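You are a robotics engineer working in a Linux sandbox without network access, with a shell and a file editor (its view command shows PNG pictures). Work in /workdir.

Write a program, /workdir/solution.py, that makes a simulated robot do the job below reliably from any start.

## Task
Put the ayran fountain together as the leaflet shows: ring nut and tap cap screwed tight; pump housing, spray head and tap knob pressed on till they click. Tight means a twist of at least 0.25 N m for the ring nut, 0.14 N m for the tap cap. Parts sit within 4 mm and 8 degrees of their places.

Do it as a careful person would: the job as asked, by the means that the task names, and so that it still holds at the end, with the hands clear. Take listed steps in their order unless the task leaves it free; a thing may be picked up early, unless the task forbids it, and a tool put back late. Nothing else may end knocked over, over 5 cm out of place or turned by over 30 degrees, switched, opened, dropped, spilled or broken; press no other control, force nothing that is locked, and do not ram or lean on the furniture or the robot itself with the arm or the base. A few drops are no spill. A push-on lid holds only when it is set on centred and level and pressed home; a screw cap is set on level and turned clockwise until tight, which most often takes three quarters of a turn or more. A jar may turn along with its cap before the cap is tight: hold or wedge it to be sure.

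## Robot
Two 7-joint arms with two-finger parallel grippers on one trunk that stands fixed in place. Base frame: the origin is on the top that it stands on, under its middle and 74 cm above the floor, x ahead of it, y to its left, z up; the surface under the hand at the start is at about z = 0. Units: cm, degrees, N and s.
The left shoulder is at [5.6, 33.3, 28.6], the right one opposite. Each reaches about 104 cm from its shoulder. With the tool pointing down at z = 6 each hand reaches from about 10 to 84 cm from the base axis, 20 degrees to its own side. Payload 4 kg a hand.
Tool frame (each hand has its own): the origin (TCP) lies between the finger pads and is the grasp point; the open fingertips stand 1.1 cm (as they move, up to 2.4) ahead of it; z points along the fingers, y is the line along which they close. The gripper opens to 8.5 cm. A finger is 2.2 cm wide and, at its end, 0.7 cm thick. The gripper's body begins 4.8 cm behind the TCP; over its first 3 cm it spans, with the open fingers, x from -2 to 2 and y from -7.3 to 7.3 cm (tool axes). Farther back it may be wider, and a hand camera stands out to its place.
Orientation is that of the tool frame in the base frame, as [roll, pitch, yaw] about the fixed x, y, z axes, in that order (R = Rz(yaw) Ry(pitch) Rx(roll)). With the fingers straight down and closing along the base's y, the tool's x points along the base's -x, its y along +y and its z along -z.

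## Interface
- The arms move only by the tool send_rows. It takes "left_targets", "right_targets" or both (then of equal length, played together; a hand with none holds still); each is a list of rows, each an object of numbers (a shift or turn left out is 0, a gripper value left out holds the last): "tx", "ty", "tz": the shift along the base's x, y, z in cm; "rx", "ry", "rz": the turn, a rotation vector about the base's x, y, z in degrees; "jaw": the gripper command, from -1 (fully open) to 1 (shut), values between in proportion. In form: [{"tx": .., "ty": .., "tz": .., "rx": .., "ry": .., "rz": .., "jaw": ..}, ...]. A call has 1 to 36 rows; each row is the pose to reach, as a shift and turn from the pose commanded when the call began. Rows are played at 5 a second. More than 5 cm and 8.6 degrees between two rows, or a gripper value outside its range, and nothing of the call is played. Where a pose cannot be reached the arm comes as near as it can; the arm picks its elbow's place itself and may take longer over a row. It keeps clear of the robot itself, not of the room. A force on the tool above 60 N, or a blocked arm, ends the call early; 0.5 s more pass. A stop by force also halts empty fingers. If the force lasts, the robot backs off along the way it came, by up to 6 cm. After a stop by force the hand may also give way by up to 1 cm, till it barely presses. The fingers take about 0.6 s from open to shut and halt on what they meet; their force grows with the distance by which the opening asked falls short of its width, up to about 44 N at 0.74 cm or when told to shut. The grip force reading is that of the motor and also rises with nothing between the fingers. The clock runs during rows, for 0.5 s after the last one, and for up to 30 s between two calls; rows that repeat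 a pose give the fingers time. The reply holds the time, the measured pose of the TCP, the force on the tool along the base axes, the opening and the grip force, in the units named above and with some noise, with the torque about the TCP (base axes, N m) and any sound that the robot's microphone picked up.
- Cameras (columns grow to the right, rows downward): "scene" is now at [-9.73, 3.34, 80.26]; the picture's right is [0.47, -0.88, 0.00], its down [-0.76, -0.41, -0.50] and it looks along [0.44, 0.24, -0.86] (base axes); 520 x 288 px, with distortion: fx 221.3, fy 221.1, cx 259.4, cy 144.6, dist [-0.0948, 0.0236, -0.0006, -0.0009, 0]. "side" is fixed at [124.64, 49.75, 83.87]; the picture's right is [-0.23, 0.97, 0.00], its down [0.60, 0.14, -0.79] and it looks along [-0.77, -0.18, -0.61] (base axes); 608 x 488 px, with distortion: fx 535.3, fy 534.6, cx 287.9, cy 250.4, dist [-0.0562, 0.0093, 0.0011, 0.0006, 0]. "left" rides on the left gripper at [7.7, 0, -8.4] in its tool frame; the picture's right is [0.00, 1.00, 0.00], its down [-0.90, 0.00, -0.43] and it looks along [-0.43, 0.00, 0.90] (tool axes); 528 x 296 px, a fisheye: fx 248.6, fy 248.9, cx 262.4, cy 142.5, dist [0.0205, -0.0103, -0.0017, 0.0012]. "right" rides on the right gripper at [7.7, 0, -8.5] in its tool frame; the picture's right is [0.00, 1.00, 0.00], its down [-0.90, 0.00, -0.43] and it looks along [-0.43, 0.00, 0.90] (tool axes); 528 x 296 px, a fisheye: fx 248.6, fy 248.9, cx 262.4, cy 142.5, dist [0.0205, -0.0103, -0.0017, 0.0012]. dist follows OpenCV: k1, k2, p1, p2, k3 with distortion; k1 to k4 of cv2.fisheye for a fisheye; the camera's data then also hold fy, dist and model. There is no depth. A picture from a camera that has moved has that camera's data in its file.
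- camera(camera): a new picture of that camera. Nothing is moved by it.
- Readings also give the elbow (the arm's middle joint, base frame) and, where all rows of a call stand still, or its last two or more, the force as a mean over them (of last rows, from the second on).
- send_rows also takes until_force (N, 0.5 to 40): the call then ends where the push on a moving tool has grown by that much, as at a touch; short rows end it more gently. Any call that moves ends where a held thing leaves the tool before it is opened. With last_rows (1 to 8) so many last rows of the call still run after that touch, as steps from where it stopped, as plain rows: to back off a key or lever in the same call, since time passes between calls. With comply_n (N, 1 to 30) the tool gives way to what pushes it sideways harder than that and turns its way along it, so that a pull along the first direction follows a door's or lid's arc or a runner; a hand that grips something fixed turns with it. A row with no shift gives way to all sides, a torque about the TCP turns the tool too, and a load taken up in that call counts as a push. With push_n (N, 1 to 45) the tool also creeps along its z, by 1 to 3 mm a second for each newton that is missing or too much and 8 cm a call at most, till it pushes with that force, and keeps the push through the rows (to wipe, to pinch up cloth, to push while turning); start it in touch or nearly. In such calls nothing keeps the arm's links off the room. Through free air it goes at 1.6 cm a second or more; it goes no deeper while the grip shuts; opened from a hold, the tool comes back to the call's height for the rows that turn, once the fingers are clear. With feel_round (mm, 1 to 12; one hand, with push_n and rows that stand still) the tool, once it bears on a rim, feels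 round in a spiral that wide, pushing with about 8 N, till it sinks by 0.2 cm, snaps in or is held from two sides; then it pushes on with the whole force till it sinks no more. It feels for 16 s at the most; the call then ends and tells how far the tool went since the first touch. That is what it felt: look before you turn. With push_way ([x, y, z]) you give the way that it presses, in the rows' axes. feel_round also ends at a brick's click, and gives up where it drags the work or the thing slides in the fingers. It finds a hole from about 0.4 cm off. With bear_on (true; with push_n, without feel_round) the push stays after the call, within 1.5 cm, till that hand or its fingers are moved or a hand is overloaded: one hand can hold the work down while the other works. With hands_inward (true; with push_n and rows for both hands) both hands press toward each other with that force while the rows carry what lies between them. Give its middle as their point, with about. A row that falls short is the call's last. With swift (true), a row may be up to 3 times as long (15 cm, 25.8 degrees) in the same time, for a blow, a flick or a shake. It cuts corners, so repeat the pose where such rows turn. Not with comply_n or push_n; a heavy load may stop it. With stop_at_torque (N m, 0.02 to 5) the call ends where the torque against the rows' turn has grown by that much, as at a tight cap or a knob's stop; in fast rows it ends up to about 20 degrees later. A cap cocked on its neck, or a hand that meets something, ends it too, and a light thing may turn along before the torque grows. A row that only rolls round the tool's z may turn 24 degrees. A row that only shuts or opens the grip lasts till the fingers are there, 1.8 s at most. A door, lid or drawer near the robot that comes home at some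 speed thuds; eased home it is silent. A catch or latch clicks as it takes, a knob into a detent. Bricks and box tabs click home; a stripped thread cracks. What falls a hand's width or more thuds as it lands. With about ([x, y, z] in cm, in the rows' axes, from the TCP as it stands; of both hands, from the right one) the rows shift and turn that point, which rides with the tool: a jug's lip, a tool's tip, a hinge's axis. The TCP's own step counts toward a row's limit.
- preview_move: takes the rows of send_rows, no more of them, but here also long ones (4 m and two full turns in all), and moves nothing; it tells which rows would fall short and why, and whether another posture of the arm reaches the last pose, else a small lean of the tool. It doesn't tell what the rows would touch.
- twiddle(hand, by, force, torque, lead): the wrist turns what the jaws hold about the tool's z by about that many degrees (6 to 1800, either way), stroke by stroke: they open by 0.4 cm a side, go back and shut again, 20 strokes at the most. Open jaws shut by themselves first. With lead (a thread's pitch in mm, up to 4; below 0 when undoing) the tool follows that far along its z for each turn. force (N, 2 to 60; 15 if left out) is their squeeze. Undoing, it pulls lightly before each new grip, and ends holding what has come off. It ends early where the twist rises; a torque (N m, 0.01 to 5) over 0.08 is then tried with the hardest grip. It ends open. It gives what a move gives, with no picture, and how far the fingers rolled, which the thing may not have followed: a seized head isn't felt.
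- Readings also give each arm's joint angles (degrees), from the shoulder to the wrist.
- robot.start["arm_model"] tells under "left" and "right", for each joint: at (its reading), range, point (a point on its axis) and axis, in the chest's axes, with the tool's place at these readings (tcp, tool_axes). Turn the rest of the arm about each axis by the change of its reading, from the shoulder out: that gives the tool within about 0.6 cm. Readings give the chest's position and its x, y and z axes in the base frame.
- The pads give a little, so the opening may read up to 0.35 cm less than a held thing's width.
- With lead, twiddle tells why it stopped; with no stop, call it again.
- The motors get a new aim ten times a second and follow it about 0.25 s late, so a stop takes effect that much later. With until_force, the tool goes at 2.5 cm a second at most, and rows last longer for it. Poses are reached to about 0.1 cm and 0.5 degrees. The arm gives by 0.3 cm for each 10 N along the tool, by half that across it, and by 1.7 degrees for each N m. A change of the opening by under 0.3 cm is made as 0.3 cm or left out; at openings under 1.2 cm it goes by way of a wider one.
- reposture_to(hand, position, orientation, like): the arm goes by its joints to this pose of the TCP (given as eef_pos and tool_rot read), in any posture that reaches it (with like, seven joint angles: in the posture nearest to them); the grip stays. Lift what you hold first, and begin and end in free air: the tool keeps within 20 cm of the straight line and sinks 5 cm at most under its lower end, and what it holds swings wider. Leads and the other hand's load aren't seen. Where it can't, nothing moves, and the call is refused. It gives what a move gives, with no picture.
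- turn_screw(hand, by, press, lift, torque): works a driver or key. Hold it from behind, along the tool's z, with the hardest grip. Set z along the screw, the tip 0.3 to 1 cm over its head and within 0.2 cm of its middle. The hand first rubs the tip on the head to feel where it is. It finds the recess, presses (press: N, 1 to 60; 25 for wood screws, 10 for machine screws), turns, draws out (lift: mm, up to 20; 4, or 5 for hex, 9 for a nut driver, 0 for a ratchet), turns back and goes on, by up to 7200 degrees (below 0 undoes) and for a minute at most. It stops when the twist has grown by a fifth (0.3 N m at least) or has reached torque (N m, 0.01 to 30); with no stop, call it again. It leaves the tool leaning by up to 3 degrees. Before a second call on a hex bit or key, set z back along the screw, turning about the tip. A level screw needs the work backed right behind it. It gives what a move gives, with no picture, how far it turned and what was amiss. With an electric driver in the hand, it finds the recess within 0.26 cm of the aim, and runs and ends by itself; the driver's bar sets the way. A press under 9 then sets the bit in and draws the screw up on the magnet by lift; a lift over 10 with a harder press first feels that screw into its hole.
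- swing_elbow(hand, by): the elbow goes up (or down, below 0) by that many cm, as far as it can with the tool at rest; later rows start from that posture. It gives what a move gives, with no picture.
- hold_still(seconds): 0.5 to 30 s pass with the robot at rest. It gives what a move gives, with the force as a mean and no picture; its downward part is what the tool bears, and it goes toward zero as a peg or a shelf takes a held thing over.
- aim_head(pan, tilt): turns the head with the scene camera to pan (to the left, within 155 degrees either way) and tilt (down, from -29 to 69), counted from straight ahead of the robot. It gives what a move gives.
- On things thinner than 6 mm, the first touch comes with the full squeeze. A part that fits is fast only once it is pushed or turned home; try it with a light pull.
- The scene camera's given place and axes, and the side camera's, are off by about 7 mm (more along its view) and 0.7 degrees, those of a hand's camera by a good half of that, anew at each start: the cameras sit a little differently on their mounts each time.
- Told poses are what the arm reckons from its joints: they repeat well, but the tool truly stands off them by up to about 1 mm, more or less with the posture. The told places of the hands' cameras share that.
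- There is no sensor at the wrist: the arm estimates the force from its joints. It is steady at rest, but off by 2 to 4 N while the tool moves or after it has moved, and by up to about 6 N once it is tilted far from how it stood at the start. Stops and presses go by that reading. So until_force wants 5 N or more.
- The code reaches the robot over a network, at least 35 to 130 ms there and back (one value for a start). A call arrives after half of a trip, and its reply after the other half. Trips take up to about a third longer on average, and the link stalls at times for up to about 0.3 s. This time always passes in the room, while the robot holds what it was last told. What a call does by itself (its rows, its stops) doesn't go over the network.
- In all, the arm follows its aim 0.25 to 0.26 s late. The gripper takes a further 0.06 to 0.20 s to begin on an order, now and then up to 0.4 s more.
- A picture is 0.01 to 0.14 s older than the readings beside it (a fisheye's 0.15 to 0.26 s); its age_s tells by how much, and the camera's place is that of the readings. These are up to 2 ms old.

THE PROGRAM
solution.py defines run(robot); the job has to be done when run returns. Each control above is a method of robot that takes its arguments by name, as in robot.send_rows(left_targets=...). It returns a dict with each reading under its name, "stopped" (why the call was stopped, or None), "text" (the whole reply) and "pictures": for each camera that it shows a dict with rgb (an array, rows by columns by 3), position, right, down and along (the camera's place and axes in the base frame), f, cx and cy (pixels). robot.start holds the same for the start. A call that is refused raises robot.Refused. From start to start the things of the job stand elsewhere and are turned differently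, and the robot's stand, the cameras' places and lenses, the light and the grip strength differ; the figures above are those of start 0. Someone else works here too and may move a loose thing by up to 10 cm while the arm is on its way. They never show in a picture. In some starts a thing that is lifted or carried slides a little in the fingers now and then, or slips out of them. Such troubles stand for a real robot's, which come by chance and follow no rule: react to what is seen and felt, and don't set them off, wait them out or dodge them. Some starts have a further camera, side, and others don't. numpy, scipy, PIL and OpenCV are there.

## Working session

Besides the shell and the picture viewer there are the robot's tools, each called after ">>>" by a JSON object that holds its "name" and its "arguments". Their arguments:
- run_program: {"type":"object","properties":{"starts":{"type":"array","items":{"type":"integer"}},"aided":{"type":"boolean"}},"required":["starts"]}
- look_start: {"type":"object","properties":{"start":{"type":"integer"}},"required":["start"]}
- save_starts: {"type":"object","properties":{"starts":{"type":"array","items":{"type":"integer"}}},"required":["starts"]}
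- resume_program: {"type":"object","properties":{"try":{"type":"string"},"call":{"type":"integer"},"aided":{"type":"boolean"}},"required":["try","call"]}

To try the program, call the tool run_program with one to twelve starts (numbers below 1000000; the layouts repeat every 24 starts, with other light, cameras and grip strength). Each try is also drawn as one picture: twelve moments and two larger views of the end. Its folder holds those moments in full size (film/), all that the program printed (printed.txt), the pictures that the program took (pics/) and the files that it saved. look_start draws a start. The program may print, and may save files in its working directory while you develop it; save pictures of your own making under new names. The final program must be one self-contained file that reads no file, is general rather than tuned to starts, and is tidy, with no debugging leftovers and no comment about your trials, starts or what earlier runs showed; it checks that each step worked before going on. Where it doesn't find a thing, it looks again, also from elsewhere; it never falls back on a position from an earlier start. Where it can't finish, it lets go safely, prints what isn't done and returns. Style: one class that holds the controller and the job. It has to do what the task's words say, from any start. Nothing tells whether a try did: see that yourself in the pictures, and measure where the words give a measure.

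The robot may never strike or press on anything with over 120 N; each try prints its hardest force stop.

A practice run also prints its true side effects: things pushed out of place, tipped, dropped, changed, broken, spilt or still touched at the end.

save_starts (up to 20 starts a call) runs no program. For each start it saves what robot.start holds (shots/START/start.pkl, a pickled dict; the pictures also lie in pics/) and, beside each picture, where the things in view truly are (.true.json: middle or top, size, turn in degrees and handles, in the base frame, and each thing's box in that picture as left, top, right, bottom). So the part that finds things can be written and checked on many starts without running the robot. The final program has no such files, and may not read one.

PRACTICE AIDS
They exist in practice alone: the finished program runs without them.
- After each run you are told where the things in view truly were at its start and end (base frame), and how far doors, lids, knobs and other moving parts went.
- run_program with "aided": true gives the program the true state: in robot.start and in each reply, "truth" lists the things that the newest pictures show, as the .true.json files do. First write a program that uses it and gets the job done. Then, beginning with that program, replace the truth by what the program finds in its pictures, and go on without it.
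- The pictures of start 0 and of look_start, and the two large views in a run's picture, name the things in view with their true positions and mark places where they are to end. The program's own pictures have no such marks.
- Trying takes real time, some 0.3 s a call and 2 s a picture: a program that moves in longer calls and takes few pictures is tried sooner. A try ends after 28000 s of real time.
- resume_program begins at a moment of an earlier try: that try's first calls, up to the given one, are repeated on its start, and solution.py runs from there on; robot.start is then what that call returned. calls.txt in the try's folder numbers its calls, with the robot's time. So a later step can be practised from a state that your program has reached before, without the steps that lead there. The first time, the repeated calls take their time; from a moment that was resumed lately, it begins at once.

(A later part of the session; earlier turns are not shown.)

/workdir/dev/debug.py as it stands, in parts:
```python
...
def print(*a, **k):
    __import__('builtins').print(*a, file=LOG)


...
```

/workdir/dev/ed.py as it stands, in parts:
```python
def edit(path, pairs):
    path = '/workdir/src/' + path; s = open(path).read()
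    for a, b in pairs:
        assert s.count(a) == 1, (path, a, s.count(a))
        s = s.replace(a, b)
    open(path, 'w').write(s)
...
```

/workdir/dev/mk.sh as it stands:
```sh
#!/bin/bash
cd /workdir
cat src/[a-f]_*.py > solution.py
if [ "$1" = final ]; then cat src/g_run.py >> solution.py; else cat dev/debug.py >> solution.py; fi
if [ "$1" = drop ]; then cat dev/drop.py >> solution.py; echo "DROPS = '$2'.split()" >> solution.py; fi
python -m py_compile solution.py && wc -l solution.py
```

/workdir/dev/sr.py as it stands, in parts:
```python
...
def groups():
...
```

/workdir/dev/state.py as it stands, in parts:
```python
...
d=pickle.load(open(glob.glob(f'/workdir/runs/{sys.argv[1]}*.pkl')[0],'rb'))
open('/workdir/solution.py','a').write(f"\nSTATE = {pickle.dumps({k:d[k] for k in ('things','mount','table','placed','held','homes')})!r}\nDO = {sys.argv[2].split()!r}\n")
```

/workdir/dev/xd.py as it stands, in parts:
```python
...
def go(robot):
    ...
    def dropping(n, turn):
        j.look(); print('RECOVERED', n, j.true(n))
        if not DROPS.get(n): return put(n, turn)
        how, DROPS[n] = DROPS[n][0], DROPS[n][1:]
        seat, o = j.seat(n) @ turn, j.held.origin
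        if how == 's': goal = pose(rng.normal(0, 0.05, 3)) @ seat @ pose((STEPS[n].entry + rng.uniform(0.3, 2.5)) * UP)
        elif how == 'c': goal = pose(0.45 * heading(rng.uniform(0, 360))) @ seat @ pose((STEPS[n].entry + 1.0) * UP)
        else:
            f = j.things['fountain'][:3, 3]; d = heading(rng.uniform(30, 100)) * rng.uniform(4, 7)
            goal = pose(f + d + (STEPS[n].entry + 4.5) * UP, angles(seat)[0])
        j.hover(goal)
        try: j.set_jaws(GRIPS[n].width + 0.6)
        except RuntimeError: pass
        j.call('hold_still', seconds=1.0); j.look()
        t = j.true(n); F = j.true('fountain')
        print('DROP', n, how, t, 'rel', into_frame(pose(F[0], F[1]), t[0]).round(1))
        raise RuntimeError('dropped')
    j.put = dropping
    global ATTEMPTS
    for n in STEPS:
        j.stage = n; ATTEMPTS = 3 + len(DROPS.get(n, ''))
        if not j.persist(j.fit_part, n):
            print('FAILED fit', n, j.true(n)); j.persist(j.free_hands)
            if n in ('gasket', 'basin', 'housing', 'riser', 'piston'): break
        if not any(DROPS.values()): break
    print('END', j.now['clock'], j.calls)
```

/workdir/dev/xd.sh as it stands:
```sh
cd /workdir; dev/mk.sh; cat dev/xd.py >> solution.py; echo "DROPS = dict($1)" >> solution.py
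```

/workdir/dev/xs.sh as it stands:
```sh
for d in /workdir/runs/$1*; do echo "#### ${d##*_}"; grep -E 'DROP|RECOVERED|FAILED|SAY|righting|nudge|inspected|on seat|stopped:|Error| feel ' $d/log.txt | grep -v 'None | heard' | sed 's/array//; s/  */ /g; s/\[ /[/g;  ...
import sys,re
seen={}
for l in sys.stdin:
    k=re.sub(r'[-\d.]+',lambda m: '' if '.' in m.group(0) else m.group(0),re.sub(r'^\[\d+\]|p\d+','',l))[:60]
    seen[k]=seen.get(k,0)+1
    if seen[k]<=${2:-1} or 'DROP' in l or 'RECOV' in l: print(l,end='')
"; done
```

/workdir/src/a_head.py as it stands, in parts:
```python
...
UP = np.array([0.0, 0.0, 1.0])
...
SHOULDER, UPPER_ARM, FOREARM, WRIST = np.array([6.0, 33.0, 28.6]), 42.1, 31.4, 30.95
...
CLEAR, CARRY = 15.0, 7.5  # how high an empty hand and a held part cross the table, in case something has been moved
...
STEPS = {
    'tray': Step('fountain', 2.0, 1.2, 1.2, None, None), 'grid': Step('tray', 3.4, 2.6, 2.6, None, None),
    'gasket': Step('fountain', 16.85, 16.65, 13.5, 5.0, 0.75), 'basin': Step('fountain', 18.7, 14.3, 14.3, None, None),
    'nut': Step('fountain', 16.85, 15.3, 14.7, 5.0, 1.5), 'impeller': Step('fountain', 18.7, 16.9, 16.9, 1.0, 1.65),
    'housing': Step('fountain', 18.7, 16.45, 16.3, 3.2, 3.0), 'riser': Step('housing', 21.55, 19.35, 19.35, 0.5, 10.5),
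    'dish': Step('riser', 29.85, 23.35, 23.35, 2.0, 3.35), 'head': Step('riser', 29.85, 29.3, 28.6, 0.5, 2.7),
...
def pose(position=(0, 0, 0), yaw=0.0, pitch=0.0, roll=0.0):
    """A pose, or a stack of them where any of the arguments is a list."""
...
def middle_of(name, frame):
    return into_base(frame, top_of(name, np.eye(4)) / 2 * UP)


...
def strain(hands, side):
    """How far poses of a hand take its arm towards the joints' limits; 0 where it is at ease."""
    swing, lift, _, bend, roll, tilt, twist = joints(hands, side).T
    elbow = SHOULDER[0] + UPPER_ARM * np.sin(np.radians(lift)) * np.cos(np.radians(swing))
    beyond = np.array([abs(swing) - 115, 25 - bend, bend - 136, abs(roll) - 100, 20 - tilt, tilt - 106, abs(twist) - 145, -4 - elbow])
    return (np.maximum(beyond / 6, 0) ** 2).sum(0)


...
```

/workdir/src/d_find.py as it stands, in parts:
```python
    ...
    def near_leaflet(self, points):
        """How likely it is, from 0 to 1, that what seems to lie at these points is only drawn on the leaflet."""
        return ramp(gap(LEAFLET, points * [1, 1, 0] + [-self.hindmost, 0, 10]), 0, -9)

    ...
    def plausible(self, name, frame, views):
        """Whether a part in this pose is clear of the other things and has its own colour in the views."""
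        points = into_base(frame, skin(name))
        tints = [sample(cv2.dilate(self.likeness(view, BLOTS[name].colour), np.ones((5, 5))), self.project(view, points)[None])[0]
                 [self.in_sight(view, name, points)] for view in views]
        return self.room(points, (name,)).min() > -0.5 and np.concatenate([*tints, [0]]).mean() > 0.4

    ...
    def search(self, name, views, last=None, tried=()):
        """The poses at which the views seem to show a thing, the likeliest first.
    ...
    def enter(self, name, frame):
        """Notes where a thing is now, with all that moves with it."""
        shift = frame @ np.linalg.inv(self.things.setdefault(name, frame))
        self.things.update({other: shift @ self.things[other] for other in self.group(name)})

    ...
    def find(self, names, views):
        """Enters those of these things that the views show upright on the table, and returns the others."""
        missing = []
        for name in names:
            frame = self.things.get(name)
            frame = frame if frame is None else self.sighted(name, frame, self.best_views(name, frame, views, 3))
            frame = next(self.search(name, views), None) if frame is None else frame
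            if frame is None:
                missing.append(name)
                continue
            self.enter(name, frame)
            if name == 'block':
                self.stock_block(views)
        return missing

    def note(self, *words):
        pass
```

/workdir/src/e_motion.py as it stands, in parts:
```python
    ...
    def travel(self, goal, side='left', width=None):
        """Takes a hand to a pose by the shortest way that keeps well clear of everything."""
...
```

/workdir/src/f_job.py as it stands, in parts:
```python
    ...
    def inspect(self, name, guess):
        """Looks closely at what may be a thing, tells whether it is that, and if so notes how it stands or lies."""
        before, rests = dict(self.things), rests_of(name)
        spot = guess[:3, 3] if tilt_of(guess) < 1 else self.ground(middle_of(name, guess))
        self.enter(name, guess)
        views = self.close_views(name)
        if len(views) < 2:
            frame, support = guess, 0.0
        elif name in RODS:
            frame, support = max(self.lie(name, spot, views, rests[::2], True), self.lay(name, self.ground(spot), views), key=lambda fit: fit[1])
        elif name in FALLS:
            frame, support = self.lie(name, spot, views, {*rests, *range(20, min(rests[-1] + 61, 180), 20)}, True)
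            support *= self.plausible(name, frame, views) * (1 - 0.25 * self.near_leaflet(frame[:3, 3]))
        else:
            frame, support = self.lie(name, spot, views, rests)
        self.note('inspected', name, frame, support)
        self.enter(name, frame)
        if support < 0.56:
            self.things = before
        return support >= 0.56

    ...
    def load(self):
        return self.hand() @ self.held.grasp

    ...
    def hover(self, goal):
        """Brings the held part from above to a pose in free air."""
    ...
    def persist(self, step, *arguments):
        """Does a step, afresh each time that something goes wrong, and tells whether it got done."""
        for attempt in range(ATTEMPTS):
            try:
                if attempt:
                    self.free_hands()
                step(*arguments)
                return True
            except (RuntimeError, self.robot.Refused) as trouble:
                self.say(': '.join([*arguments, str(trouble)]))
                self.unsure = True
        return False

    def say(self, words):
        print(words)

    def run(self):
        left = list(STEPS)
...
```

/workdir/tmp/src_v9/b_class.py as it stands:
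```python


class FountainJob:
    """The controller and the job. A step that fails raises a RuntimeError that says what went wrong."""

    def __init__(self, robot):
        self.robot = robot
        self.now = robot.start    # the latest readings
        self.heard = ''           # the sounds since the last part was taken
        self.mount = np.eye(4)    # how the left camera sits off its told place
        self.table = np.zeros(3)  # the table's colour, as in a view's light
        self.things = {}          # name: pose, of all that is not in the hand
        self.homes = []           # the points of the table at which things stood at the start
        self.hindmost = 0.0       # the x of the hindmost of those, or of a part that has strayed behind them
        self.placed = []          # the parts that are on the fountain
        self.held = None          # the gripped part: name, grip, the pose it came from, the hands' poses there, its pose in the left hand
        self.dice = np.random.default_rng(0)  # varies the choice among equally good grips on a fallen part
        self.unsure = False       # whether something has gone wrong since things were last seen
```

```bash
cd /workdir && dev/xs.sh 061 2
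```

```text
#### start336
RECOVERED tray (([51.4, 49.8, 7.8]), 9.0, 0)
RECOVERED grid (([51.6, 61 , 7.5]), 7.0, 0)
RECOVERED gasket (([40.5, 44.1, 8 ]), -10.0, 0)
RECOVERED basin (([34.44101907, -4.43114992, 1.8 ]), -10.0, 0)
RECOVERED nut (([36.3, 54.2, 8 ]), 34.0, 0)
DROP nut c (([25.2, 26.5, 15.3]), -32.0, 0) rel [-0 0 15.3]
[188] SAY nut: dropped
[199] on seat nut [-0.03 -0.04 0.06] 1 0.82
[208] twiddle stopped: the twist at the wrist rose to the torque asked for | heard None
[235] insp impeller p73 s0.85 tilt 0 at [32.43 56.34 0 ] true [32.6, 56.4, 0.9] 0
RECOVERED impeller (([32.5, 56.4, 8 ]), -2.0, 0)
DROP impeller b (([27.1, 31 , 14.4]), -71.0, 24) rel [1.5 4.7 14.4]
[255] SAY impeller: dropped
[278] insp impeller p87 s0.84 tilt 23 at [26.99 31.01 0 ] true [27.1, 31.0, 16.2] 24
[278] righting impeller 23 cost 1.2 least 1.1 (0, 0.4, 5, ([0.4]), array([27., 31., 18., -117., -7., -0.]), array([34., -4., 3., -180., 17., 0.]))
[318] insp impeller p96 s0.84 tilt 0 at [34.5 -4.37 0 ] true [34.5, -4.5, 0.9] 0
RECOVERED impeller (([34.6, -4.4, 7.9]), -132.0, 0)
RECOVERED housing (([40.6, 71.2, 8 ]), -1.0, 0)
DROP housing c (([25.2, 26.5, 16.3]), -72.0, 0) rel [-0 0 16.3]
[364] SAY housing: dropped
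[375] on seat housing [-0.02 -0.04 -0.02] 1 0.91
[378] send_rows stopped: stopped in row 7 (left hand): the force on the tool changed by as much as was asked; the commanded pose now lies on the row's
RECOVERED riser (([23.3, 48.6, 8.2]), -23.0, 0)
[427] send_rows stopped: stopped in row 5 (left hand): the held thing left the tool; the commanded pose is now the measured one | heard None
[427] SAY dish: it slipped out of the fingers
[444] insp dish p135 s0.84 tilt 0 at [22.46 63.51 -0 ] true [22.5, 63.6, 1.7] 0
RECOVERED dish (([22.4, 63.4, 6.8]), -2.0, 0)
[466] feel dish 24.540945372095123
[467] send_rows stopped: stopped in row 2 (left hand): it sank and bears again, or is held from two sides; the commanded pose is now the measured one 
[469] SAY dish: it would not go on
[474] feel dish 1.0198125916020646
[491] insp dish p149 s0.84 tilt 0 at [21.88 63.01 0 ] true [22.0, 63.1, 1.7] 0
RECOVERED dish (([21.9, 63.1, 8 ]), -14.0, 0)
RECOVERED head (([32.4, 70.8, 8 ]), 2.0, 0)
DROP head c (([21.9, 25.6, 22.8]), 85.0, 144) rel [-3.2 -1.2 22.8]
[543] SAY head: dropped
[554] on seat head [0.5 -0.39 -1.2 ] 19 0.39
[570] insp head p175 s0.00 tilt 44 at [18.89 24.56 0 ] true [21.9, 25.6, 25.4] 144
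[601] insp head p186 s0.00 tilt 84 at [38.74 23.98 0 ] true [21.9, 25.6, 25.4] 144
[624] insp head p196 s0.00 tilt 90 at [16.71 17.97 0 ] true [21.9, 25.6, 25.4] 144
[624] SAY head: the head is nowhere to be seen
[636] on seat head [0.68 -0.09 -1.61] 5 0.41
[652] insp head p207 s0.00 tilt 45 at [18.97 27.16 0 ] true [21.9, 25.6, 25.4] 144
[661] insp head p211 s0.00 tilt 90 at [49.51 25.13 0 ] true [21.9, 25.6, 25.4] 144
[723] insp head p232 s0.00 tilt 90 at [17.39 19 0 ] true [21.9, 25.6, 25.4] 144
[723] SAY head: the head is nowhere to be seen
[737] on seat head [0.71 0.04 -1.81] 6 0.38
[756] insp head p243 s0.00 tilt 46 at [19.17 25.94 0 ] true [21.9, 25.6, 25.4] 144
[796] insp head p255 s0.00 tilt 33 at [38.59 22.63 0 ] true [21.9, 25.6, 25.4] 144
FAILED fit head (([21.9, 25.6, 22.8]), 85.0, 144)
[856] insp piston p276 s0.92 tilt 0 at [24.36 52.26 0.5 ] true [24.5, 52.3, 4.6] 0
RECOVERED piston (([24.4, 52.3, 8.5]), -23.0, 0)
DROP piston c (([40.2, 25.4, 20 ]), -89.0, 3) rel [15 0.2 20 ]
[874] SAY piston: dropped
[887] on seat piston [1.26 0.21 -2.17] 18 0.28
[901] insp piston p294 s0.36 tilt 0 at [41 22.4 -0 ] true [36.9, 23.9, 20.8] 91
[909] insp piston p298 s0.38 tilt 0 at [41.66 21.53 0 ] true [36.9, 23.9, 20.8] 91
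[918] insp piston p302 s0.58 tilt 90 at [13.76 74.85 0 ] true [36.9, 23.9, 20.8] 91
[918] righting piston 90 cost 7.7 least 7.6 (90, 1.5, -10, ([0.4]), array([14., 78., 3., -103., -10., 0.]), array([22., 66., 3., -60., -10., 0.]))
[922] SAY piston: the fingers did not close on it
[937] insp piston p308 s0.55 tilt 90 at [11.12 75.88 0 ] true [36.9, 23.9, 20.8] 91
[983] insp piston p324 s0.22 tilt 0 at [24.37 52.24 0.5 ] true [36.9, 23.9, 20.8] 91
[1021] insp piston p341 s0.22 tilt 0 at [24.34 52.23 0.5 ] true [36.9, 23.9, 20.8] 91
[1031] SAY piston: the piston is nowhere to be seen
[1145] SAY piston: the piston is nowhere to be seen
FAILED fit piston (([36.9, 23.9, 19.7]), -157.0, 91)
#### start337
RECOVERED tray (([49.5, 44.6, 7.9]), -1.0, 0)
RECOVERED grid (([49.8, 57.9, 7.5]), 15.0, 0)
RECOVERED gasket (([39.1, 41.5, 8.1]), -9.0, 0)
RECOVERED basin (([29.87933285, -5.66759346, 1.9 ]), 21.0, 0)
RECOVERED nut (([39.5, 55 , 8 ]), -1.0, 0)
DROP nut c (([24.2, 25.4, 15.3]), -50.0, 0) rel [0 0 15.3]
[187] SAY nut: dropped
[198] on seat nut [0.02 -0.03 0.09] 1 0.86
[207] twiddle stopped: the twist at the wrist rose to the torque asked for | heard None
RECOVERED impeller (([34.3, 63.5, 8 ]), 1.0, 0)
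DROP impeller b (([25.7, 30.5, 14.7]), -55.0, 0) rel [1.5 5.1 14.7]
[236] SAY impeller: dropped
[261] insp impeller p79 s0.84 tilt 0 at [25.67 30.5 14.7 ] true [25.7, 30.5, 15.6] 0
RECOVERED impeller (([25.3, 29.5, 22.6]), -55.0, 0)
RECOVERED housing (([40.2, 71.7, 8 ]), -6.0, 0)
DROP housing c (([25.5, 26.2, 15.9]), -72.0, 27) rel [1.3 0.8 15.9]
[304] SAY housing: dropped
[319] on seat housing [0.75 0.63 -0.32] 6 0.37
[333] insp housing p105 s0.95 tilt 26 at [25.51 26.27 0 ] true [25.5, 26.2, 19.7] 27
[333] righting housing 26 cost 0.4 least 0.4 (0, 4.4, 5, ([0.]), array([27., 27., 23., -183., -30., 15.]), array([30., -6., 6., -240., -8., 0.]))
[367] insp housing p113 s0.92 tilt 0 at [29.89 -5.7 0 ] true [29.8, -5.7, 2.6] 0
RECOVERED housing (([29.9, -5.7, 7.9]), -133.0, 0)
[392] send_rows stopped: stopped in row 7 (left hand): the force on the tool changed by as much as was asked; the commanded pose now lies on the row's
RECOVERED riser (([31.4, 45.6, 8.5]), 10.0, 0)
RECOVERED dish (([23.7, 60.9, 8 ]), -7.0, 0)
RECOVERED head (([31.9, 74.3, 8 ]), 37.0, 0)
DROP head c (([23.6, 28.8, 22.7]), -142.0, 141) rel [-0.6 3.4 22.7]
[466] SAY head: dropped
[481] on seat head [0.86 0.47 -1.19] 27 0.41
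[499] insp head p155 s0.00 tilt 93 at [27.28 46.78 0 ] true [23.6, 28.8, 25.4] 141
[543] insp head p167 s0.37 tilt 180 at [48.51 70.01 0 ] true [23.6, 28.8, 25.4] 141
[551] insp head p171 s0.00 tilt 103 at [21.31 31.21 0 ] true [23.6, 28.8, 25.4] 141
[577] insp head p181 s0.00 tilt 90 at [16.87 17.25 0 ] true [23.6, 28.8, 25.4] 141
[577] SAY head: the head is nowhere to be seen
[589] on seat head [0.43 0.77 -0.39] 50 0.42
[605] insp head p192 s0.00 tilt 0 at [29.4 45.64 0 ] true [23.6, 28.8, 25.4] 141
[649] insp head p204 s0.37 tilt 0 at [48.51 69.87 0 ] true [23.6, 28.8, 25.4] 141
[657] insp head p208 s0.00 tilt 28 at [38.08 22.55 0 ] true [23.6, 28.8, 25.4] 141
[681] insp head p218 s0.00 tilt 98 at [23.92 27.73 0 ] true [23.6, 28.8, 25.4] 141
[688] insp head p222 s0.00 tilt 128 at [18.08 17.59 0 ] true [23.6, 28.8, 25.4] 141
[688] SAY head: the head is nowhere to be seen
[700] on seat head [0.77 -1.24 -0.06] 17 0.38
[758] insp head p244 s0.00 tilt 90 at [22.5 26.86 0 ] true [23.6, 28.8, 25.4] 141
FAILED fit head (([23.6, 28.8, 22.7]), -142.0, 141)
[812] insp piston p263 s0.96 tilt 0 at [30.5 51.13 0.5 ] true [30.5, 51.1, 4.6] 0
RECOVERED piston (([30.5, 51.1, 8.5]), 10.0, 0)
DROP piston c (([39.4, 25.2, 19.4]), -19.0, 7) rel [15.2 -0.2 19.4]
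[832] SAY piston: dropped
[845] on seat piston [0.53 0.15 -0.24] 6 0.55
[859] insp piston p281 s0.40 tilt 0 at [39.93 22.16 0 ] true [38.6, 24.7, 23.4] 12
[867] insp piston p284 s0.19 tilt 0 at [59.32 -3.11 0 ] true [38.6, 24.7, 23.4] 12
[873] insp piston p287 s0.49 tilt 90 at [11.54 56.53 0 ] true [38.6, 24.7, 23.4] 12
[915] insp piston p299 s0.20 tilt 0 at [27.37 50.06 0.5 ] true [38.6, 24.7, 23.4] 12
[923] insp piston p302 s0.56 tilt 90 at [11.9 79.28 0 ] true [38.6, 24.7, 23.4] 12
[923] righting piston 90 cost 8.5 least 8.5 (90, 7.2, 5, ([2.2]), array([12., 76., 3., -86., 5., -0.]), array([34., 72., 3., -60., 5., 0.]))
[928] SAY piston: the fingers did not close on it
[944] righting piston 90 cost 7.9 least 7.8 (90, 7.2, 5, ([1.5]), array([10., 76., 3., -84., 5., -0.]), array([34., 72., 3., -60., 5., 0.]))
[948] SAY piston: the fingers did not close on it
[972] insp piston p317 s0.45 tilt 90 at [8 67.96 0 ] true [38.6, 24.7, 23.4] 12
[975] send_rows stopped: stopped in row 8 (left hand): the arm was blocked (forearm on something outside); the commanded pose is now the measured one 
[975] SAY piston: the left hand did not get where it was sent
FAILED fit piston (([38.6, 24.7, 19.3]), -20.0, 12)
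#### start338
RECOVERED tray (([50.1, 46.4, 7.8]), 3.0, 0)
RECOVERED grid (([52.2, 57 , 7.3]), -12.0, 2)
RECOVERED gasket (([37.1, 42.3, 8 ]), 21.0, 0)
RECOVERED basin (([30.33324148, -2.07762694, 1.9 ]), -9.0, 0)
[176] send_rows stopped: stopped in row 4 (left hand): the held thing left the tool; the commanded pose is now the measured one | heard None
[176] SAY nut: it slipped out of the fingers
[201] insp nut p64 s0.83 tilt 0 at [38.56 54.85 0 ] true [38.7, 54.9, 0.8] 0
RECOVERED nut (([38.7, 54.9, 8 ]), 24.0, 0)
DROP nut c (([27 , 25.1, 15.3]), -34.0, 0) rel [-0 0 15.3]
[224] SAY nut: dropped
[235] on seat nut [0.03 -0.03 0.08] 0 0.86
[244] twiddle stopped: the twist at the wrist rose to the torque asked for | heard None
RECOVERED impeller (([41.6, 64.8, 7.7]), -7.0, 0)
DROP impeller b (([30.9, 28.7, 14.7]), -89.0, 0) rel [3.6 3.9 14.7]
[273] SAY impeller: dropped
[292] insp impeller p91 s0.85 tilt 0 at [30.8 28.65 14.7 ] true [30.9, 28.7, 15.6] 0
RECOVERED impeller (([30.1, 28 , 22.6]), -89.0, 0)
RECOVERED housing (([37.9, 71.9, 7.9]), 4.0, 0)
DROP housing c (([27 , 25.1, 16.4]), -73.0, 0) rel [-0 0 16.4]
[335] SAY housing: dropped
[350] on seat housing [0.01 -0.02 0.06] 0 0.94
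[353] send_rows stopped: stopped in row 7 (left hand): the force on the tool changed by as much as was asked; the commanded pose now lies on the row's
RECOVERED riser (([25.7, 44.8, 8.3]), -26.0, 0)
RECOVERED dish (([28.3, 62.7, 8 ]), 6.0, 0)
RECOVERED head (([27.4, 76.5, 8.1]), -23.0, 0)
DROP head c (([26.7, 24.5, 28.3]), -103.0, 32) rel [-0.3 -0.6 28.3]
[436] SAY head: dropped
[451] on seat head [-0.04 -0.17 0.48] 29 0.87
[451] righting head 29 cost 0.8 least 0.6 (0, 1.5, 5, ([0.1]), array([26., 24., 32., -237., 10., -29.]), array([30., -2., 3., -180., 20., 0.]))
[453] send_rows stopped: stopped in row 5 (left hand): the arm was blocked (forearm on something outside); the commanded pose is now the measured one 
[453] SAY head: the left hand did not get where it was sent
[465] on seat head [-0.04 -0.17 0.49] 30 0.87
[465] righting head 30 cost 0.5 least 0.5 (0, 1.5, 5, ([0.1]), array([26., 24., 32., -223., -16., -30.]), array([30., -2., 3., -240., -10., 0.]))
[501] insp head p154 s0.90 tilt 0 at [30.29 -2.05 0 ] true [30.3, -2.1, 1.4] 0
[510] send_rows stopped: stopped in row 4 (left hand): the held thing left the tool; the commanded pose is now the measured one | heard None
[510] SAY head: it slipped out of the fingers
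[533] insp head p164 s0.89 tilt 0 at [29.86 -2.4 0 ] true [29.9, -2.5, 1.4] 0
RECOVERED head (([29.8, -2.4, 8 ]), -106.0, 0)
[561] send_rows stopped: stopped in row 12 (left hand): the force on the tool changed by as much as was asked; the commanded pose now lies on the row'
RECOVERED piston (([27 , 48.6, 8.5]), -26.0, 0)
DROP piston c (([40.6, 24.6, 19.3]), -77.0, 22) rel [13.6 0.7 19.3]
[587] SAY piston: dropped
[600] on seat piston [0.55 -0.07 -2.87] 9 0.47
[614] insp piston p190 s0.32 tilt 0 at [42.86 20.52 0 ] true [40.6, 24.6, 23.4] 22
[625] insp piston p194 s0.38 tilt 0 at [43.82 27.45 3 ] true [40.5, 24.6, 23.4] 22
[635] insp piston p198 s0.23 tilt 0 at [34.91 28.22 0 ] true [40.5, 24.6, 23.4] 22
[673] insp piston p210 s0.20 tilt 0 at [24.67 43.37 0.5 ] true [40.5, 24.6, 23.4] 22
[681] insp piston p214 s0.57 tilt 90 at [13.65 50.51 0 ] true [40.5, 24.6, 23.4] 22
[681] righting piston 90 cost 2.1 least 1.6 (0, 7.2, 9, ([1.1]), array([14., 54., 3., -97., -36., 0.]), array([29., 75., 8., -30., 54., -0.]))
[689] SAY piston: the fingers did not close on it
[703] insp piston p220 s0.49 tilt 90 at [11.26 50.1 0 ] true [40.5, 24.6, 23.4] 22
[712] send_rows stopped: stopped in row 6 (left hand): the arm was blocked (forearm on something outside); the commanded pose is now the measured one 
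[712] SAY piston: the left hand did not get where it was sent
[783] insp piston p250 s0.24 tilt 0 at [24.59 43.58 0.5 ] true [40.5, 24.6, 23.4] 22
[843] SAY piston: the piston is nowhere to be seen
FAILED fit piston (([40.5, 24.6, 19.3]), -77.0, 22)
#### start339
RECOVERED tray (([51.4, 46.2, 7.9]), -10.0, 0)
RECOVERED grid (([50.2, 61 , 7.5]), 29.0, 0)
RECOVERED gasket (([40.6, 43 , 8 ]), 6.0, 0)
RECOVERED basin (([29.33324148, -5.12237306, 1.9 ]), 9.0, 0)
RECOVERED nut (([38.8, 53.1, 8 ]), 3.0, 0)
DROP nut c (([29.9, 27.7, 15.3]), -51.0, 0) rel [-0 -0.1 15.3]
[186] SAY nut: dropped
[197] on seat nut [0.05 0.04 0.1 ] 0 0.86
[206] twiddle stopped: the twist at the wrist rose to the torque asked for | heard None
RECOVERED impeller (([39.8, 60.6, 8 ]), 12.0, 0)
DROP impeller b (([34.2, 32 , 14.7]), -50.0, 0) rel [4.1 4.4 14.7]
[231] SAY impeller: dropped
[248] insp impeller p79 s0.86 tilt 0 at [34.15 32.02 14.7 ] true [34.2, 32.0, 15.6] 0
RECOVERED impeller (([32.9, 30.6, 22.2]), -42.0, 0)
RECOVERED housing (([35.3, 71.7, 8 ]), 4.0, 0)
DROP housing c (([31.7, 27.8, 15.7]), -53.0, 27) rel [1.8 0.1 15.7]
[296] SAY housing: dropped
[307] on seat housing [1.57 -0.11 -0.4 ] 15 0.33
[323] insp housing p105 s0.93 tilt 27 at [31.75 27.74 0 ] true [31.7, 27.8, 19.7] 27
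[323] righting housing 27 cost 0.4 least 0.4 (0, 4.4, 5, ([0.]), array([33., 28., 23., -177., -35., 0.]), array([29., -5., 6., -240., -8., 0.]))
[354] insp housing p113 s0.88 tilt 0 at [29.31 -5.15 0 ] true [29.3, -5.1, 2.6] 0
RECOVERED housing (([29.4, -5.1, 8 ]), -119.0, 0)
[383] send_rows stopped: stopped in row 9 (left hand): the force on the tool changed by as much as was asked; the commanded pose now lies on the row's
RECOVERED riser (([30.1, 46.4, 8.3]), 16.0, 0)
RECOVERED dish (([25.4, 62.9, 8 ]), -3.0, 0)
RECOVERED head (([25.5, 76.2, 8 ]), 33.0, 0)
DROP head c (([30.5, 29.1, 28.2]), -10.0, 43) rel [0.6 1.4 28.2]
[467] SAY head: dropped
[478] on seat head [0.56 1.13 0.43] 10 0.43
[494] insp head p155 s0.00 tilt 82 at [26.27 35.18 0 ] true [30.5, 29.1, 30.7] 43
[502] insp head p159 s0.00 tilt 0 at [50.3 26.06 0 ] true [30.5, 29.1, 30.7] 43
[539] insp head p170 s0.00 tilt 114 at [29.06 28.85 0 ] true [30.5, 29.1, 30.7] 43
[551] insp head p174 s0.35 tilt 180 at [50.2 70.04 0 ] true [30.5, 29.1, 30.7] 43
[567] SAY head: the head is nowhere to be seen
[578] on seat head [0.58 1.29 0.13] 11 0.59
[578] righting head 11 cost 1.0 least 0.8 (0, 1.5, 9, ([0.2]), array([30., 29., 32., -119., 3., 0.]), array([29., -5., 3., -180., 15., 0.]))
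[614] insp head p194 s0.89 tilt 0 at [27.85 -5.01 0 ] true [27.9, -5.0, 1.4] 0
RECOVERED head (([27.9, -5 , 7.9]), -76.0, 0)
[643] send_rows stopped: stopped in row 12 (left hand): the force on the tool changed by as much as was asked; the commanded pose now lies on the row'
RECOVERED piston (([28.2, 50.1, 8.5]), 16.0, 0)
DROP piston c (([44.6, 27.1, 20 ]), -34.0, 4) rel [14.7 -0.1 20 ]
[668] SAY piston: dropped
[681] on seat piston [0.25 -0.08 -2.96] 5 0.46
[695] insp piston p220 s0.29 tilt 127 at [47.49 24.86 0 ] true [45.4, 26.8, 4.0] 93
[706] insp piston p224 s0.34 tilt 0 at [47.25 27.77 0 ] true [45.4, 26.8, 4.0] 93
[717] insp piston p228 s0.39 tilt 0 at [47.23 27.61 0 ] true [45.4, 26.8, 4.0] 93
[755] insp piston p240 s0.21 tilt 0 at [25.27 49.31 0.5 ] true [45.4, 26.8, 4.0] 93
[765] insp piston p244 s0.37 tilt 129 at [49.02 30.04 0 ] true [45.4, 26.8, 4.0] 93
[775] insp piston p248 s0.49 tilt 90 at [13.27 54.14 0 ] true [45.4, 26.8, 4.0] 93
[802] insp piston p259 s0.26 tilt 0 at [29.76 44.61 0.5 ] true [45.4, 26.8, 4.0] 93
[819] insp piston p267 s0.49 tilt 90 at [13.27 54.1 0 ] true [45.4, 26.8, 4.0] 93
[819] SAY piston: the piston is nowhere to be seen
[847] righting piston 90 cost 3.6 least 3.1 (0, 7.2, 20, ([2.]), array([14., 48., 3., -94., -25., 0.]), array([37., 71., 8., -30., 65., -0.]))
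[851] SAY piston: the fingers met something on their way to it
[864] righting piston 90 cost 2.5 least 2.0 (0, 7.2, 9, ([1.4]), array([11., 48., 3., -96., -36., 0.]), array([37., 71., 8., -30., 54., -0.]))
[873] SAY piston: the fingers did not close on it
FAILED fit piston (([45.4, 26.8, 2.8]), 22.0, 93)
```

```bash
cd /workdir && grep -H "inspected" runs/0{4[1-9],5?,61}_*/log.txt | grep true | python -c "
import sys,re,numpy as np,collections
T=collections.defaultdict(list);F=collections.defaultdict(list)
for l in sys.stdin:
    m=re.search(r'inspected (\w+) p\d+ support ([\d.]+) tilt (\d+) at \[(.*?)\] true \[(.*?)\] (\d+)',l)
    if not m: continue
    n,s,t,a,b,tt=m.groups(); a=np.array(a.split(),float); b=np.array(b.split(','),float)
    (T if np.linalg.norm((a-b)[:2])<1 else F)[n].append((float(s),int(t),round(a[0])))
for n in T:
    print(n,'true',sorted(T[n])[:8],'| behind',sorted(x for x in T[n] if x[2]<17)[:6],'\n    false',sorted(F[n])[::-1][:8])
"
```

```text
tray true [(0.75, 0, 47), (0.79, 0, 52), (0.92, 0, 40)] | behind [] 
    false []
grid true [(0.71, 180, 39), (0.82, 0, 39), (0.88, 0, 40)] | behind [] 
    false []
gasket true [(0.63, 24, 25), (0.66, 41, 25), (0.68, 39, 25), (0.69, 39, 25), (0.71, 38, 25), (0.72, 39, 25), (0.73, 32, 25), (0.73, 39, 25)] | behind [] 
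    false []
nut true [(0.48, 0, 29), (0.49, 0, 29), (0.51, 0, 29), (0.54, 0, 26), (0.55, 0, 26), (0.55, 0, 26), (0.56, 0, 26), (0.57, 0, 26)] | behind [] 
    false [(0.69, 105, 31), (0.68, 89, 32), (0.62, 173, 41), (0.57, 0, 31), (0.56, 146, 41), (0.56, 90, 31), (0.53, 90, 30), (0.5, 140, 37)]
impeller true [(0.59, 103, 30), (0.72, 0, 24), (0.72, 0, 25), (0.72, 94, 30), (0.73, 103, 41), (0.79, 180, 26), (0.81, 0, 48), (0.84, 0, 26)] | behind [] 
    false []
housing true [(0.45, 0, 28), (0.5, 0, 28), (0.79, 108, 28), (0.83, 90, 30), (0.86, 0, 40), (0.86, 0, 45), (0.87, 0, 37), (0.88, 0, 29)] | behind [] 
    false [(0.61, 96, 9), (0.43, 90, 2), (0.42, 119, 10), (0.41, 84, 7), (0.38, 83, 4), (0.35, 77, 8), (0.27, 90, 7)]
riser true [(0.79, 0, 30), (0.82, 0, 25)] | behind [] 
    false []
dish true [(0.84, 0, 22), (0.84, 0, 22), (0.87, 0, 25)] | behind [] 
    false []
head true [(0.0, 0, 26), (0.0, 0, 26), (0.0, 0, 26), (0.0, 0, 26), (0.0, 152, 28), (0.0, 153, 27), (0.0, 153, 28), (0.0, 156, 27)] | behind [] 
    false [(0.38, 0, 48), (0.37, 180, 49), (0.37, 0, 49), (0.35, 180, 50), (0.0, 128, 18), (0.0, 114, 29), (0.0, 103, 21), (0.0, 98, 24)]
cap true [(0.48, 0, 26), (0.49, 0, 26), (0.5, 0, 25), (0.53, 0, 26)] | behind [] 
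    false [(0.91, 90, 38), (0.79, 96, 38), (0.64, 86, 42), (0.53, 90, 23), (0.51, 89, 39), (0.43, 90, 40), (0.42, 105, 40), (0.0, 90, -6)]
knob true [(0.82, 29, 40), (0.85, 81, 30), (1.0, 0, 36), (1.0, 0, 38), (1.0, 0, 38)] | behind [] 
    false []
piston true [(0.92, 0, 24), (0.94, 0, 27), (0.96, 0, 30)] | behind [] 
    false [(0.64, 90, 11), (0.59, 90, 11), (0.58, 90, 14), (0.57, 90, 14), (0.57, 90, 13), (0.57, 90, 10), (0.56, 90, 14), (0.56, 90, 12)]
```

```bash
cd /workdir && grep -H "inspected piston" runs/0[23]*/log.txt runs/040*/log.txt | cut -c1-140 | head; python - <<'E'
import sys; sys.path.insert(0,'dev')
from ed import *
edit('f_job.py', [
("            support *= self.plausible(name, frame, views) * (1 - 0.25 * self.near_leaflet(frame[:3, 3]))\n", "            support *= self.plausible(name, frame, views)\n"),
("""        self.enter(name, frame)
        if support < 0.56:
            self.things = before
        return support >= 0.56
""", """        self.enter(name, frame)
        found = support > (0.72 if self.near_leaflet(middle_of(name, frame)) else 0.56)
        if not found:
            self.things = before
        return found
"""),
])
edit('a_head.py', [
("""    elbow = SHOULDER[0] + UPPER_ARM * np.sin(np.radians(lift)) * np.cos(np.radians(swing))
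""", """    elbow = SHOULDER[0] + UPPER_ARM * np.sin(np.radians(lift)) * np.where(lift < 0, 1, np.cos(np.radians(swing)))
"""),
('''"""How far poses of a hand take its arm towards the joints' limits; 0 where it is at ease."""''',
 '''"""How far poses of a hand take its arm towards the joints' limits, or its elbow behind the robot; 0 where it is at ease."""'''),
])
E
cat > dev/strip.py <<'E'
import re,sys
s=''.join(open(f'/workdir/src/{n}').read() for n in ('a_head.py','b_class.py','c_vision.py','d_find.py','e_motion.py','f_job.py','g_run.py'))
s=s.replace("\n    def note(self, *words):\n        pass\n","")
s=s.replace("    def say(self, words):\n        print(words)\n\n","").replace("self.say(","print(")
s=re.sub(r"(?m)^ *self\.note\(.*\n","",s)
open('/workdir/solution.py','w').write(s)
E
sed -i 's|^if \[ "$1" = final \]; then cat src/g_run.py >> solution.py;|if [ "$1" = final ]; then python dev/strip.py;|' dev/mk.sh; dev/mk.sh final; grep -n "note\|say" solution.py; python -m pyflakes solution.py 2>&1 | head; awk '{print length}' solution.py | sort -n | tail -3
```

```text
runs/033_start255/log.txt:[2419] inspected piston p646 support 0.21 tilt 0 at [22.76 49.62  0.5 ] true [36.6, 50.7, 0.7] 90
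runs/033_start255/log.txt:[2432] inspected piston p649 support 0.10 tilt 90 at [39.38 74.95  0.  ] true [36.6, 50.7, 0.7] 90
runs/033_start255/log.txt:[2432] inspected piston p649 support 0.00 tilt 90 at [-4.64 35.12  0.  ] true [36.6, 50.7, 0.7] 90
runs/033_start255/log.txt:[2450] inspected piston p654 support 0.22 tilt 0 at [22.8  49.63  0.5 ] true [36.6, 50.7, 0.7] 90
runs/033_start257/log.txt:[1160] inspected piston p319 support 0.55 tilt 90 at [36.07 45.83  0.  ] true [36.3, 46.2, 1.7] 75
runs/033_start257/log.txt:[1189] inspected piston p327 support 0.19 tilt 0 at [26.3  44.67  0.5 ] true [36.3, 46.1, 1.7] 75
runs/033_start257/log.txt:[1199] inspected piston p330 support 0.28 tilt 90 at [-2.56 48.78  0.  ] true [36.3, 46.1, 1.7] 75
runs/033_start257/log.txt:[1199] inspected piston p330 support 0.00 tilt 90 at [-5.21 38.97  0.  ] true [36.3, 46.1, 1.7] 75
runs/033_start257/log.txt:[1199] inspected piston p330 support 0.00 tilt 90 at [-5.19 38.99  0.  ] true [36.3, 46.1, 1.7] 75
runs/033_start257/log.txt:[1238] inspected piston p341 support 0.52 tilt 90 at [36.05 45.76  0.  ] true [36.3, 46.1, 1.7] 75
1447 solution.py
400:    """The controller and the job. A step that fails raises a RuntimeError that says what went wrong."""
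964:        """Looks closely at what may be a thing, tells whether it is that, and if so notes how it stands or lies."""
python3.13: No module named pyflakes
145
145
150
```

```bash
cd /workdir && python - <<'E'
s=open('dev/xd.py').read()
s=s.replace("""        if how == 's': goal""","""        if how == 'w':
            follow, got = j.follow, []
            j.follow = lambda frames, *a, **k: got.append(frames)
            raise_elbow, j.raise_elbow = j.raise_elbow, lambda *a: None
            j.travel(seat @ pose((max(STEPS[n].entry + 1.5, CLEAR) + 3) * UP) @ np.linalg.inv(j.held.grasp))
            j.follow, j.raise_elbow = follow, raise_elbow
            share = rng.uniform(0.25, 0.8); print('DROP share', round(share, 2))
            j.follow(got[0][:max(int(len(got[0]) * share), 1)]); goal = None; print('DROP from', j.load()[:3, 3].round(1))
        elif how == 's': goal""")
s=s.replace("        j.hover(goal)\n","        if goal is not None: j.hover(goal)\n")
s=s.replace("ATTEMPTS = 3 + len","ATTEMPTS = 2 + len")
open('dev/xd.py','w').write(s)
E
dev/xd.sh "housing='w', riser='w', dish='w', head='w', piston='w', cap='w', knob='w'"
```

```text
1582 solution.py
```

>>> {"name": "run_program", "arguments": {"starts": [340,341,343,344], "aided": true}}

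```text
start 340: the program ran to its end; ended at 1834 s after 1004 calls; force stops 0; side effects: fountain riser was dropped, not set down; fountain dish was dropped, not set down; picture: runs/062_start340/film.png
truly, at the start (base frame, cm): ayran fountain middle [37.7, 25.5, 9.4], turned 94.0 degrees; drip tray middle [48.2, 43.5, 1.1], turned 105.0 degrees; drip grid middle [49.9, 58.0, 1.0], turned 108.0 degrees; basin gasket middle [38.0, 46.7, 0.4], turned 110.0 degrees; copper basin middle [34.0, -5.5, 3.0], turned 64.0 degrees; impeller middle [39.1, 65.1, 0.9], turned 70.0 degrees; riser tube middle [25.0, 41.8, 5.8], turned 78.0 degrees; froth dish middle [28.3, 61.5, 1.7], turned 107.0 degrees; tap piston middle [26.2, 47.2, 4.6], turned 78.0 degrees; ring nut middle [39.7, 55.4, 0.8], turned 89.0 degrees; pump housing middle [40.5, 73.3, 2.6], turned 87.0 degrees; spray head middle [27.6, 76.2, 1.4], turned 77.0 degrees; tap cap middle [46.9, 68.0, 0.8], turned 78.0 degrees; tap knob middle [33.9, 81.2, 1.2], turned 120.0 degrees; leaflet middle [3.2, 63.2, 13.3], turned 81.0 degrees; drying block middle [25.6, 44.5, 1.4], turned 78.0 degrees
truly, at the end (base frame, cm):

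start 341: the program ran to its end; ended at 952 s after 446 calls; force stops 0; side effects: none; picture: runs/062_start341/film.png
truly, at the start (base frame, cm): ayran fountain middle [29.5, 25.5, 9.4], turned 87.0 degrees; drip tray middle [51.1, 41.5, 1.1], turned 91.0 degrees; drip grid middle [50.6, 56.6, 1.0], turned 77.0 degrees; basin gasket middle [40.1, 41.2, 0.4], turned 102.0 degrees; copper basin middle [37.1, -4.7, 3.0], turned 107.0 degrees; impeller middle [37.9, 64.0, 0.9], turned 91.0 degrees; riser tube middle [29.6, 44.1, 5.8], turned 79.0 degrees; froth dish middle [28.0, 60.1, 1.7], turned 94.0 degrees; tap piston middle [30.6, 49.6, 4.6], turned 79.0 degrees; ring nut middle [39.2, 53.8, 0.8], turned 106.0 degrees; pump housing middle [38.7, 71.2, 2.6], turned 86.0 degrees; spray head middle [31.0, 75.6, 1.4], turned 71.0 degrees; tap cap middle [48.4, 68.2, 0.8], turned 105.0 degrees; tap knob middle [41.0, 77.7, 1.2], turned 81.0 degrees; leaflet middle [4.5, 64.0, 13.3], turned 109.0 degrees; drying block middle [30.1, 46.9, 1.4], turned 79.0 degrees
truly, at the end (base frame, cm): ayran fountain middle [29.5, 25.5, 9.4], turned 87.0 degrees; drip tray middle [39.7, 24.8, 2.3], turned 87.0 degrees; drip grid middle [39.7, 24.8, 3.6], turned 87.0 degrees; basin gasket middle [25.1, 25.8, 13.9], turned 66.0 degrees; copper basin middle [27.7, 25.5, 17.3], turned 86.0 degrees; impeller middle [25.0, 25.7, 17.8], turned -1.0 degrees; riser tube middle [25.7, -8.1, 1.2], turned -92.0 degrees; froth dish middle [28.0, 60.1, 1.7], turned 94.0 degrees; tap piston middle [30.6, 49.6, 4.6], turned 79.0 degrees; ring nut middle [25.0, 25.8, 15.5], turned 55.0 degrees; pump housing middle [25.0, 25.8, 18.9], turned 26.0 degrees; spray head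 middle [31.0, 75.6, 1.4], turned 71.0 degrees; tap cap middle [48.4, 68.2, 0.8], turned 105.0 degrees; tap knob middle [41.0, 77.7, 1.2], turned 81.0 degrees

start 343: the program ran to its end; ended at 1971 s after 963 calls; force stops 0; side effects: fountain head was dropped, not set down; fountain riser was dropped, not set down; fountain dish was dropped, not set down; picture: runs/062_start343/film.png
truly, at the start (base frame, cm): ayran fountain middle [27.6, 27.9, 9.4], turned 97.0 degrees; drip tray middle [47.3, 48.6, 1.1], turned 97.0 degrees; drip grid middle [47.4, 59.3, 1.0], turned 85.0 degrees; basin gasket middle [38.8, 45.9, 0.4], turned 81.0 degrees; copper basin middle [36.9, -1.9, 3.0], turned 77.0 degrees; impeller middle [39.0, 63.1, 0.9], turned 75.0 degrees; riser tube middle [29.2, 44.2, 5.8], turned 115.0 degrees; froth dish middle [27.2, 61.7, 1.7], turned 81.0 degrees; tap piston middle [26.9, 49.3, 4.6], turned 115.0 degrees; ring nut middle [38.5, 55.3, 0.8], turned 78.0 degrees; pump housing middle [38.0, 70.0, 2.6], turned 87.0 degrees; spray head middle [30.2, 75.5, 1.4], turned 65.0 degrees; tap cap middle [50.9, 69.2, 0.8], turned 115.0 degrees; tap knob middle [39.7, 81.1, 1.2], turned 100.0 degrees; drying block middle [28.0, 46.8, 1.4], turned 115.0 degrees
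truly, at the end (base frame, cm): ayran fountain middle [27.8, 27.7, 9.4], turned 96.0 degrees; drip tray middle [38.0, 28.8, 2.3], turned 96.0 degrees; drip grid middle [38.2, 28.7, 3.6], turned 96.0 degrees; basin gasket middle [23.3, 27.2, 13.9], turned 86.0 degrees; copper basin middle [26.0, 27.5, 17.3], turned 96.0 degrees; impeller middle [23.3, 27.3, 17.8], turned -35.0 degrees; riser tube middle [23.2, 27.3, 24.6], turned -42.0 degrees; froth dish middle [23.2, 27.2, 25.1], turned -10.0 degrees; tap piston middle [38.1, 28.8, 19.0], turned 18.0 degrees; ring nut middle [23.3, 27.3, 15.5], turned 8.0 degrees; pump housing middle [23.3, 27.3, 18.9], turned 18.0 degrees; spray head middle [23.2, 27.3, 30.0], turned 7.0 degrees; tap cap middle [38.0, 28.8, 19.7], turned 67.0 degrees; tap knob middle [41.7, 44.0, 1.2], turned 1.0 degrees; drying block middle [28.1, 46.8, 1.4], turned 116.0 degrees; leaflet middle [8.8, 62.4, 13.3], turned 84.0 degrees

start 344: the program ran to its end; ended at 2030 s after 1008 calls; force stops 0; side effects: fountain head was dropped, not set down; fountain dish was dropped, not set down; fountain riser was dropped, not set down; picture: runs/062_start344/film.png
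truly, at the start (base frame, cm): ayran fountain middle [30.6, 26.7, 9.4], turned 83.0 degrees; drip tray middle [48.9, 45.0, 1.1], turned 62.0 degrees; drip grid middle [48.8, 58.4, 1.0], turned 117.0 degrees; basin gasket middle [37.4, 44.1, 0.4], turned 84.0 degrees; copper basin middle [35.4, -5.2, 3.0], turned 66.0 degrees; impeller middle [36.4, 62.4, 0.9], turned 97.0 degrees; riser tube middle [22.8, 43.2, 5.8], turned 75.0 degrees; froth dish middle [26.0, 58.5, 1.7], turned 86.0 degrees; tap piston middle [24.2, 48.6, 4.6], turned 75.0 degrees; ring nut middle [38.9, 54.3, 0.8], turned 83.0 degrees; pump housing middle [35.5, 69.7, 2.6], turned 93.0 degrees; spray head middle [24.2, 69.9, 1.4], turned 83.0 degrees; tap cap middle [49.4, 68.6, 0.8], turned 84.0 degrees; tap knob middle [37.2, 78.8, 1.2], turned 58.0 degrees; leaflet middle [4.6, 64.6, 13.3], turned 99.0 degrees; drying block middle [23.5, 45.9, 1.4], turned 75.0 degrees
truly, at the end (base frame, cm): ayran fountain middle [30.6, 26.7, 9.4], turned 83.0 degrees; drip tray middle [40.9, 25.4, 2.3], turned 82.0 degrees; drip grid middle [41.1, 25.3, 3.6], turned 83.0 degrees; basin gasket middle [26.2, 27.3, 13.9], turned 15.0 degrees; copper basin middle [28.9, 27.0, 17.3], turned 83.0 degrees; impeller middle [26.2, 27.3, 17.8], turned -9.0 degrees; riser tube middle [26.2, 27.3, 24.6], turned 127.0 degrees; froth dish middle [26.2, 27.3, 25.1], turned 0.0 degrees; tap piston middle [40.9, 25.5, 19.0], turned 129.0 degrees; ring nut middle [26.2, 27.3, 15.5], turned 2.0 degrees; pump housing middle [26.2, 27.3, 18.9], turned 41.0 degrees; spray head middle [26.2, 27.3, 30.0], turned 10.0 degrees; tap cap middle [40.9, 25.5, 19.7], turned 79.0 degrees; tap knob middle [40.9, 25.5, 23.1],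 turned 86.0 degrees; drying block middle [23.5, 45.9, 1.4], turned 75.0 degrees
```

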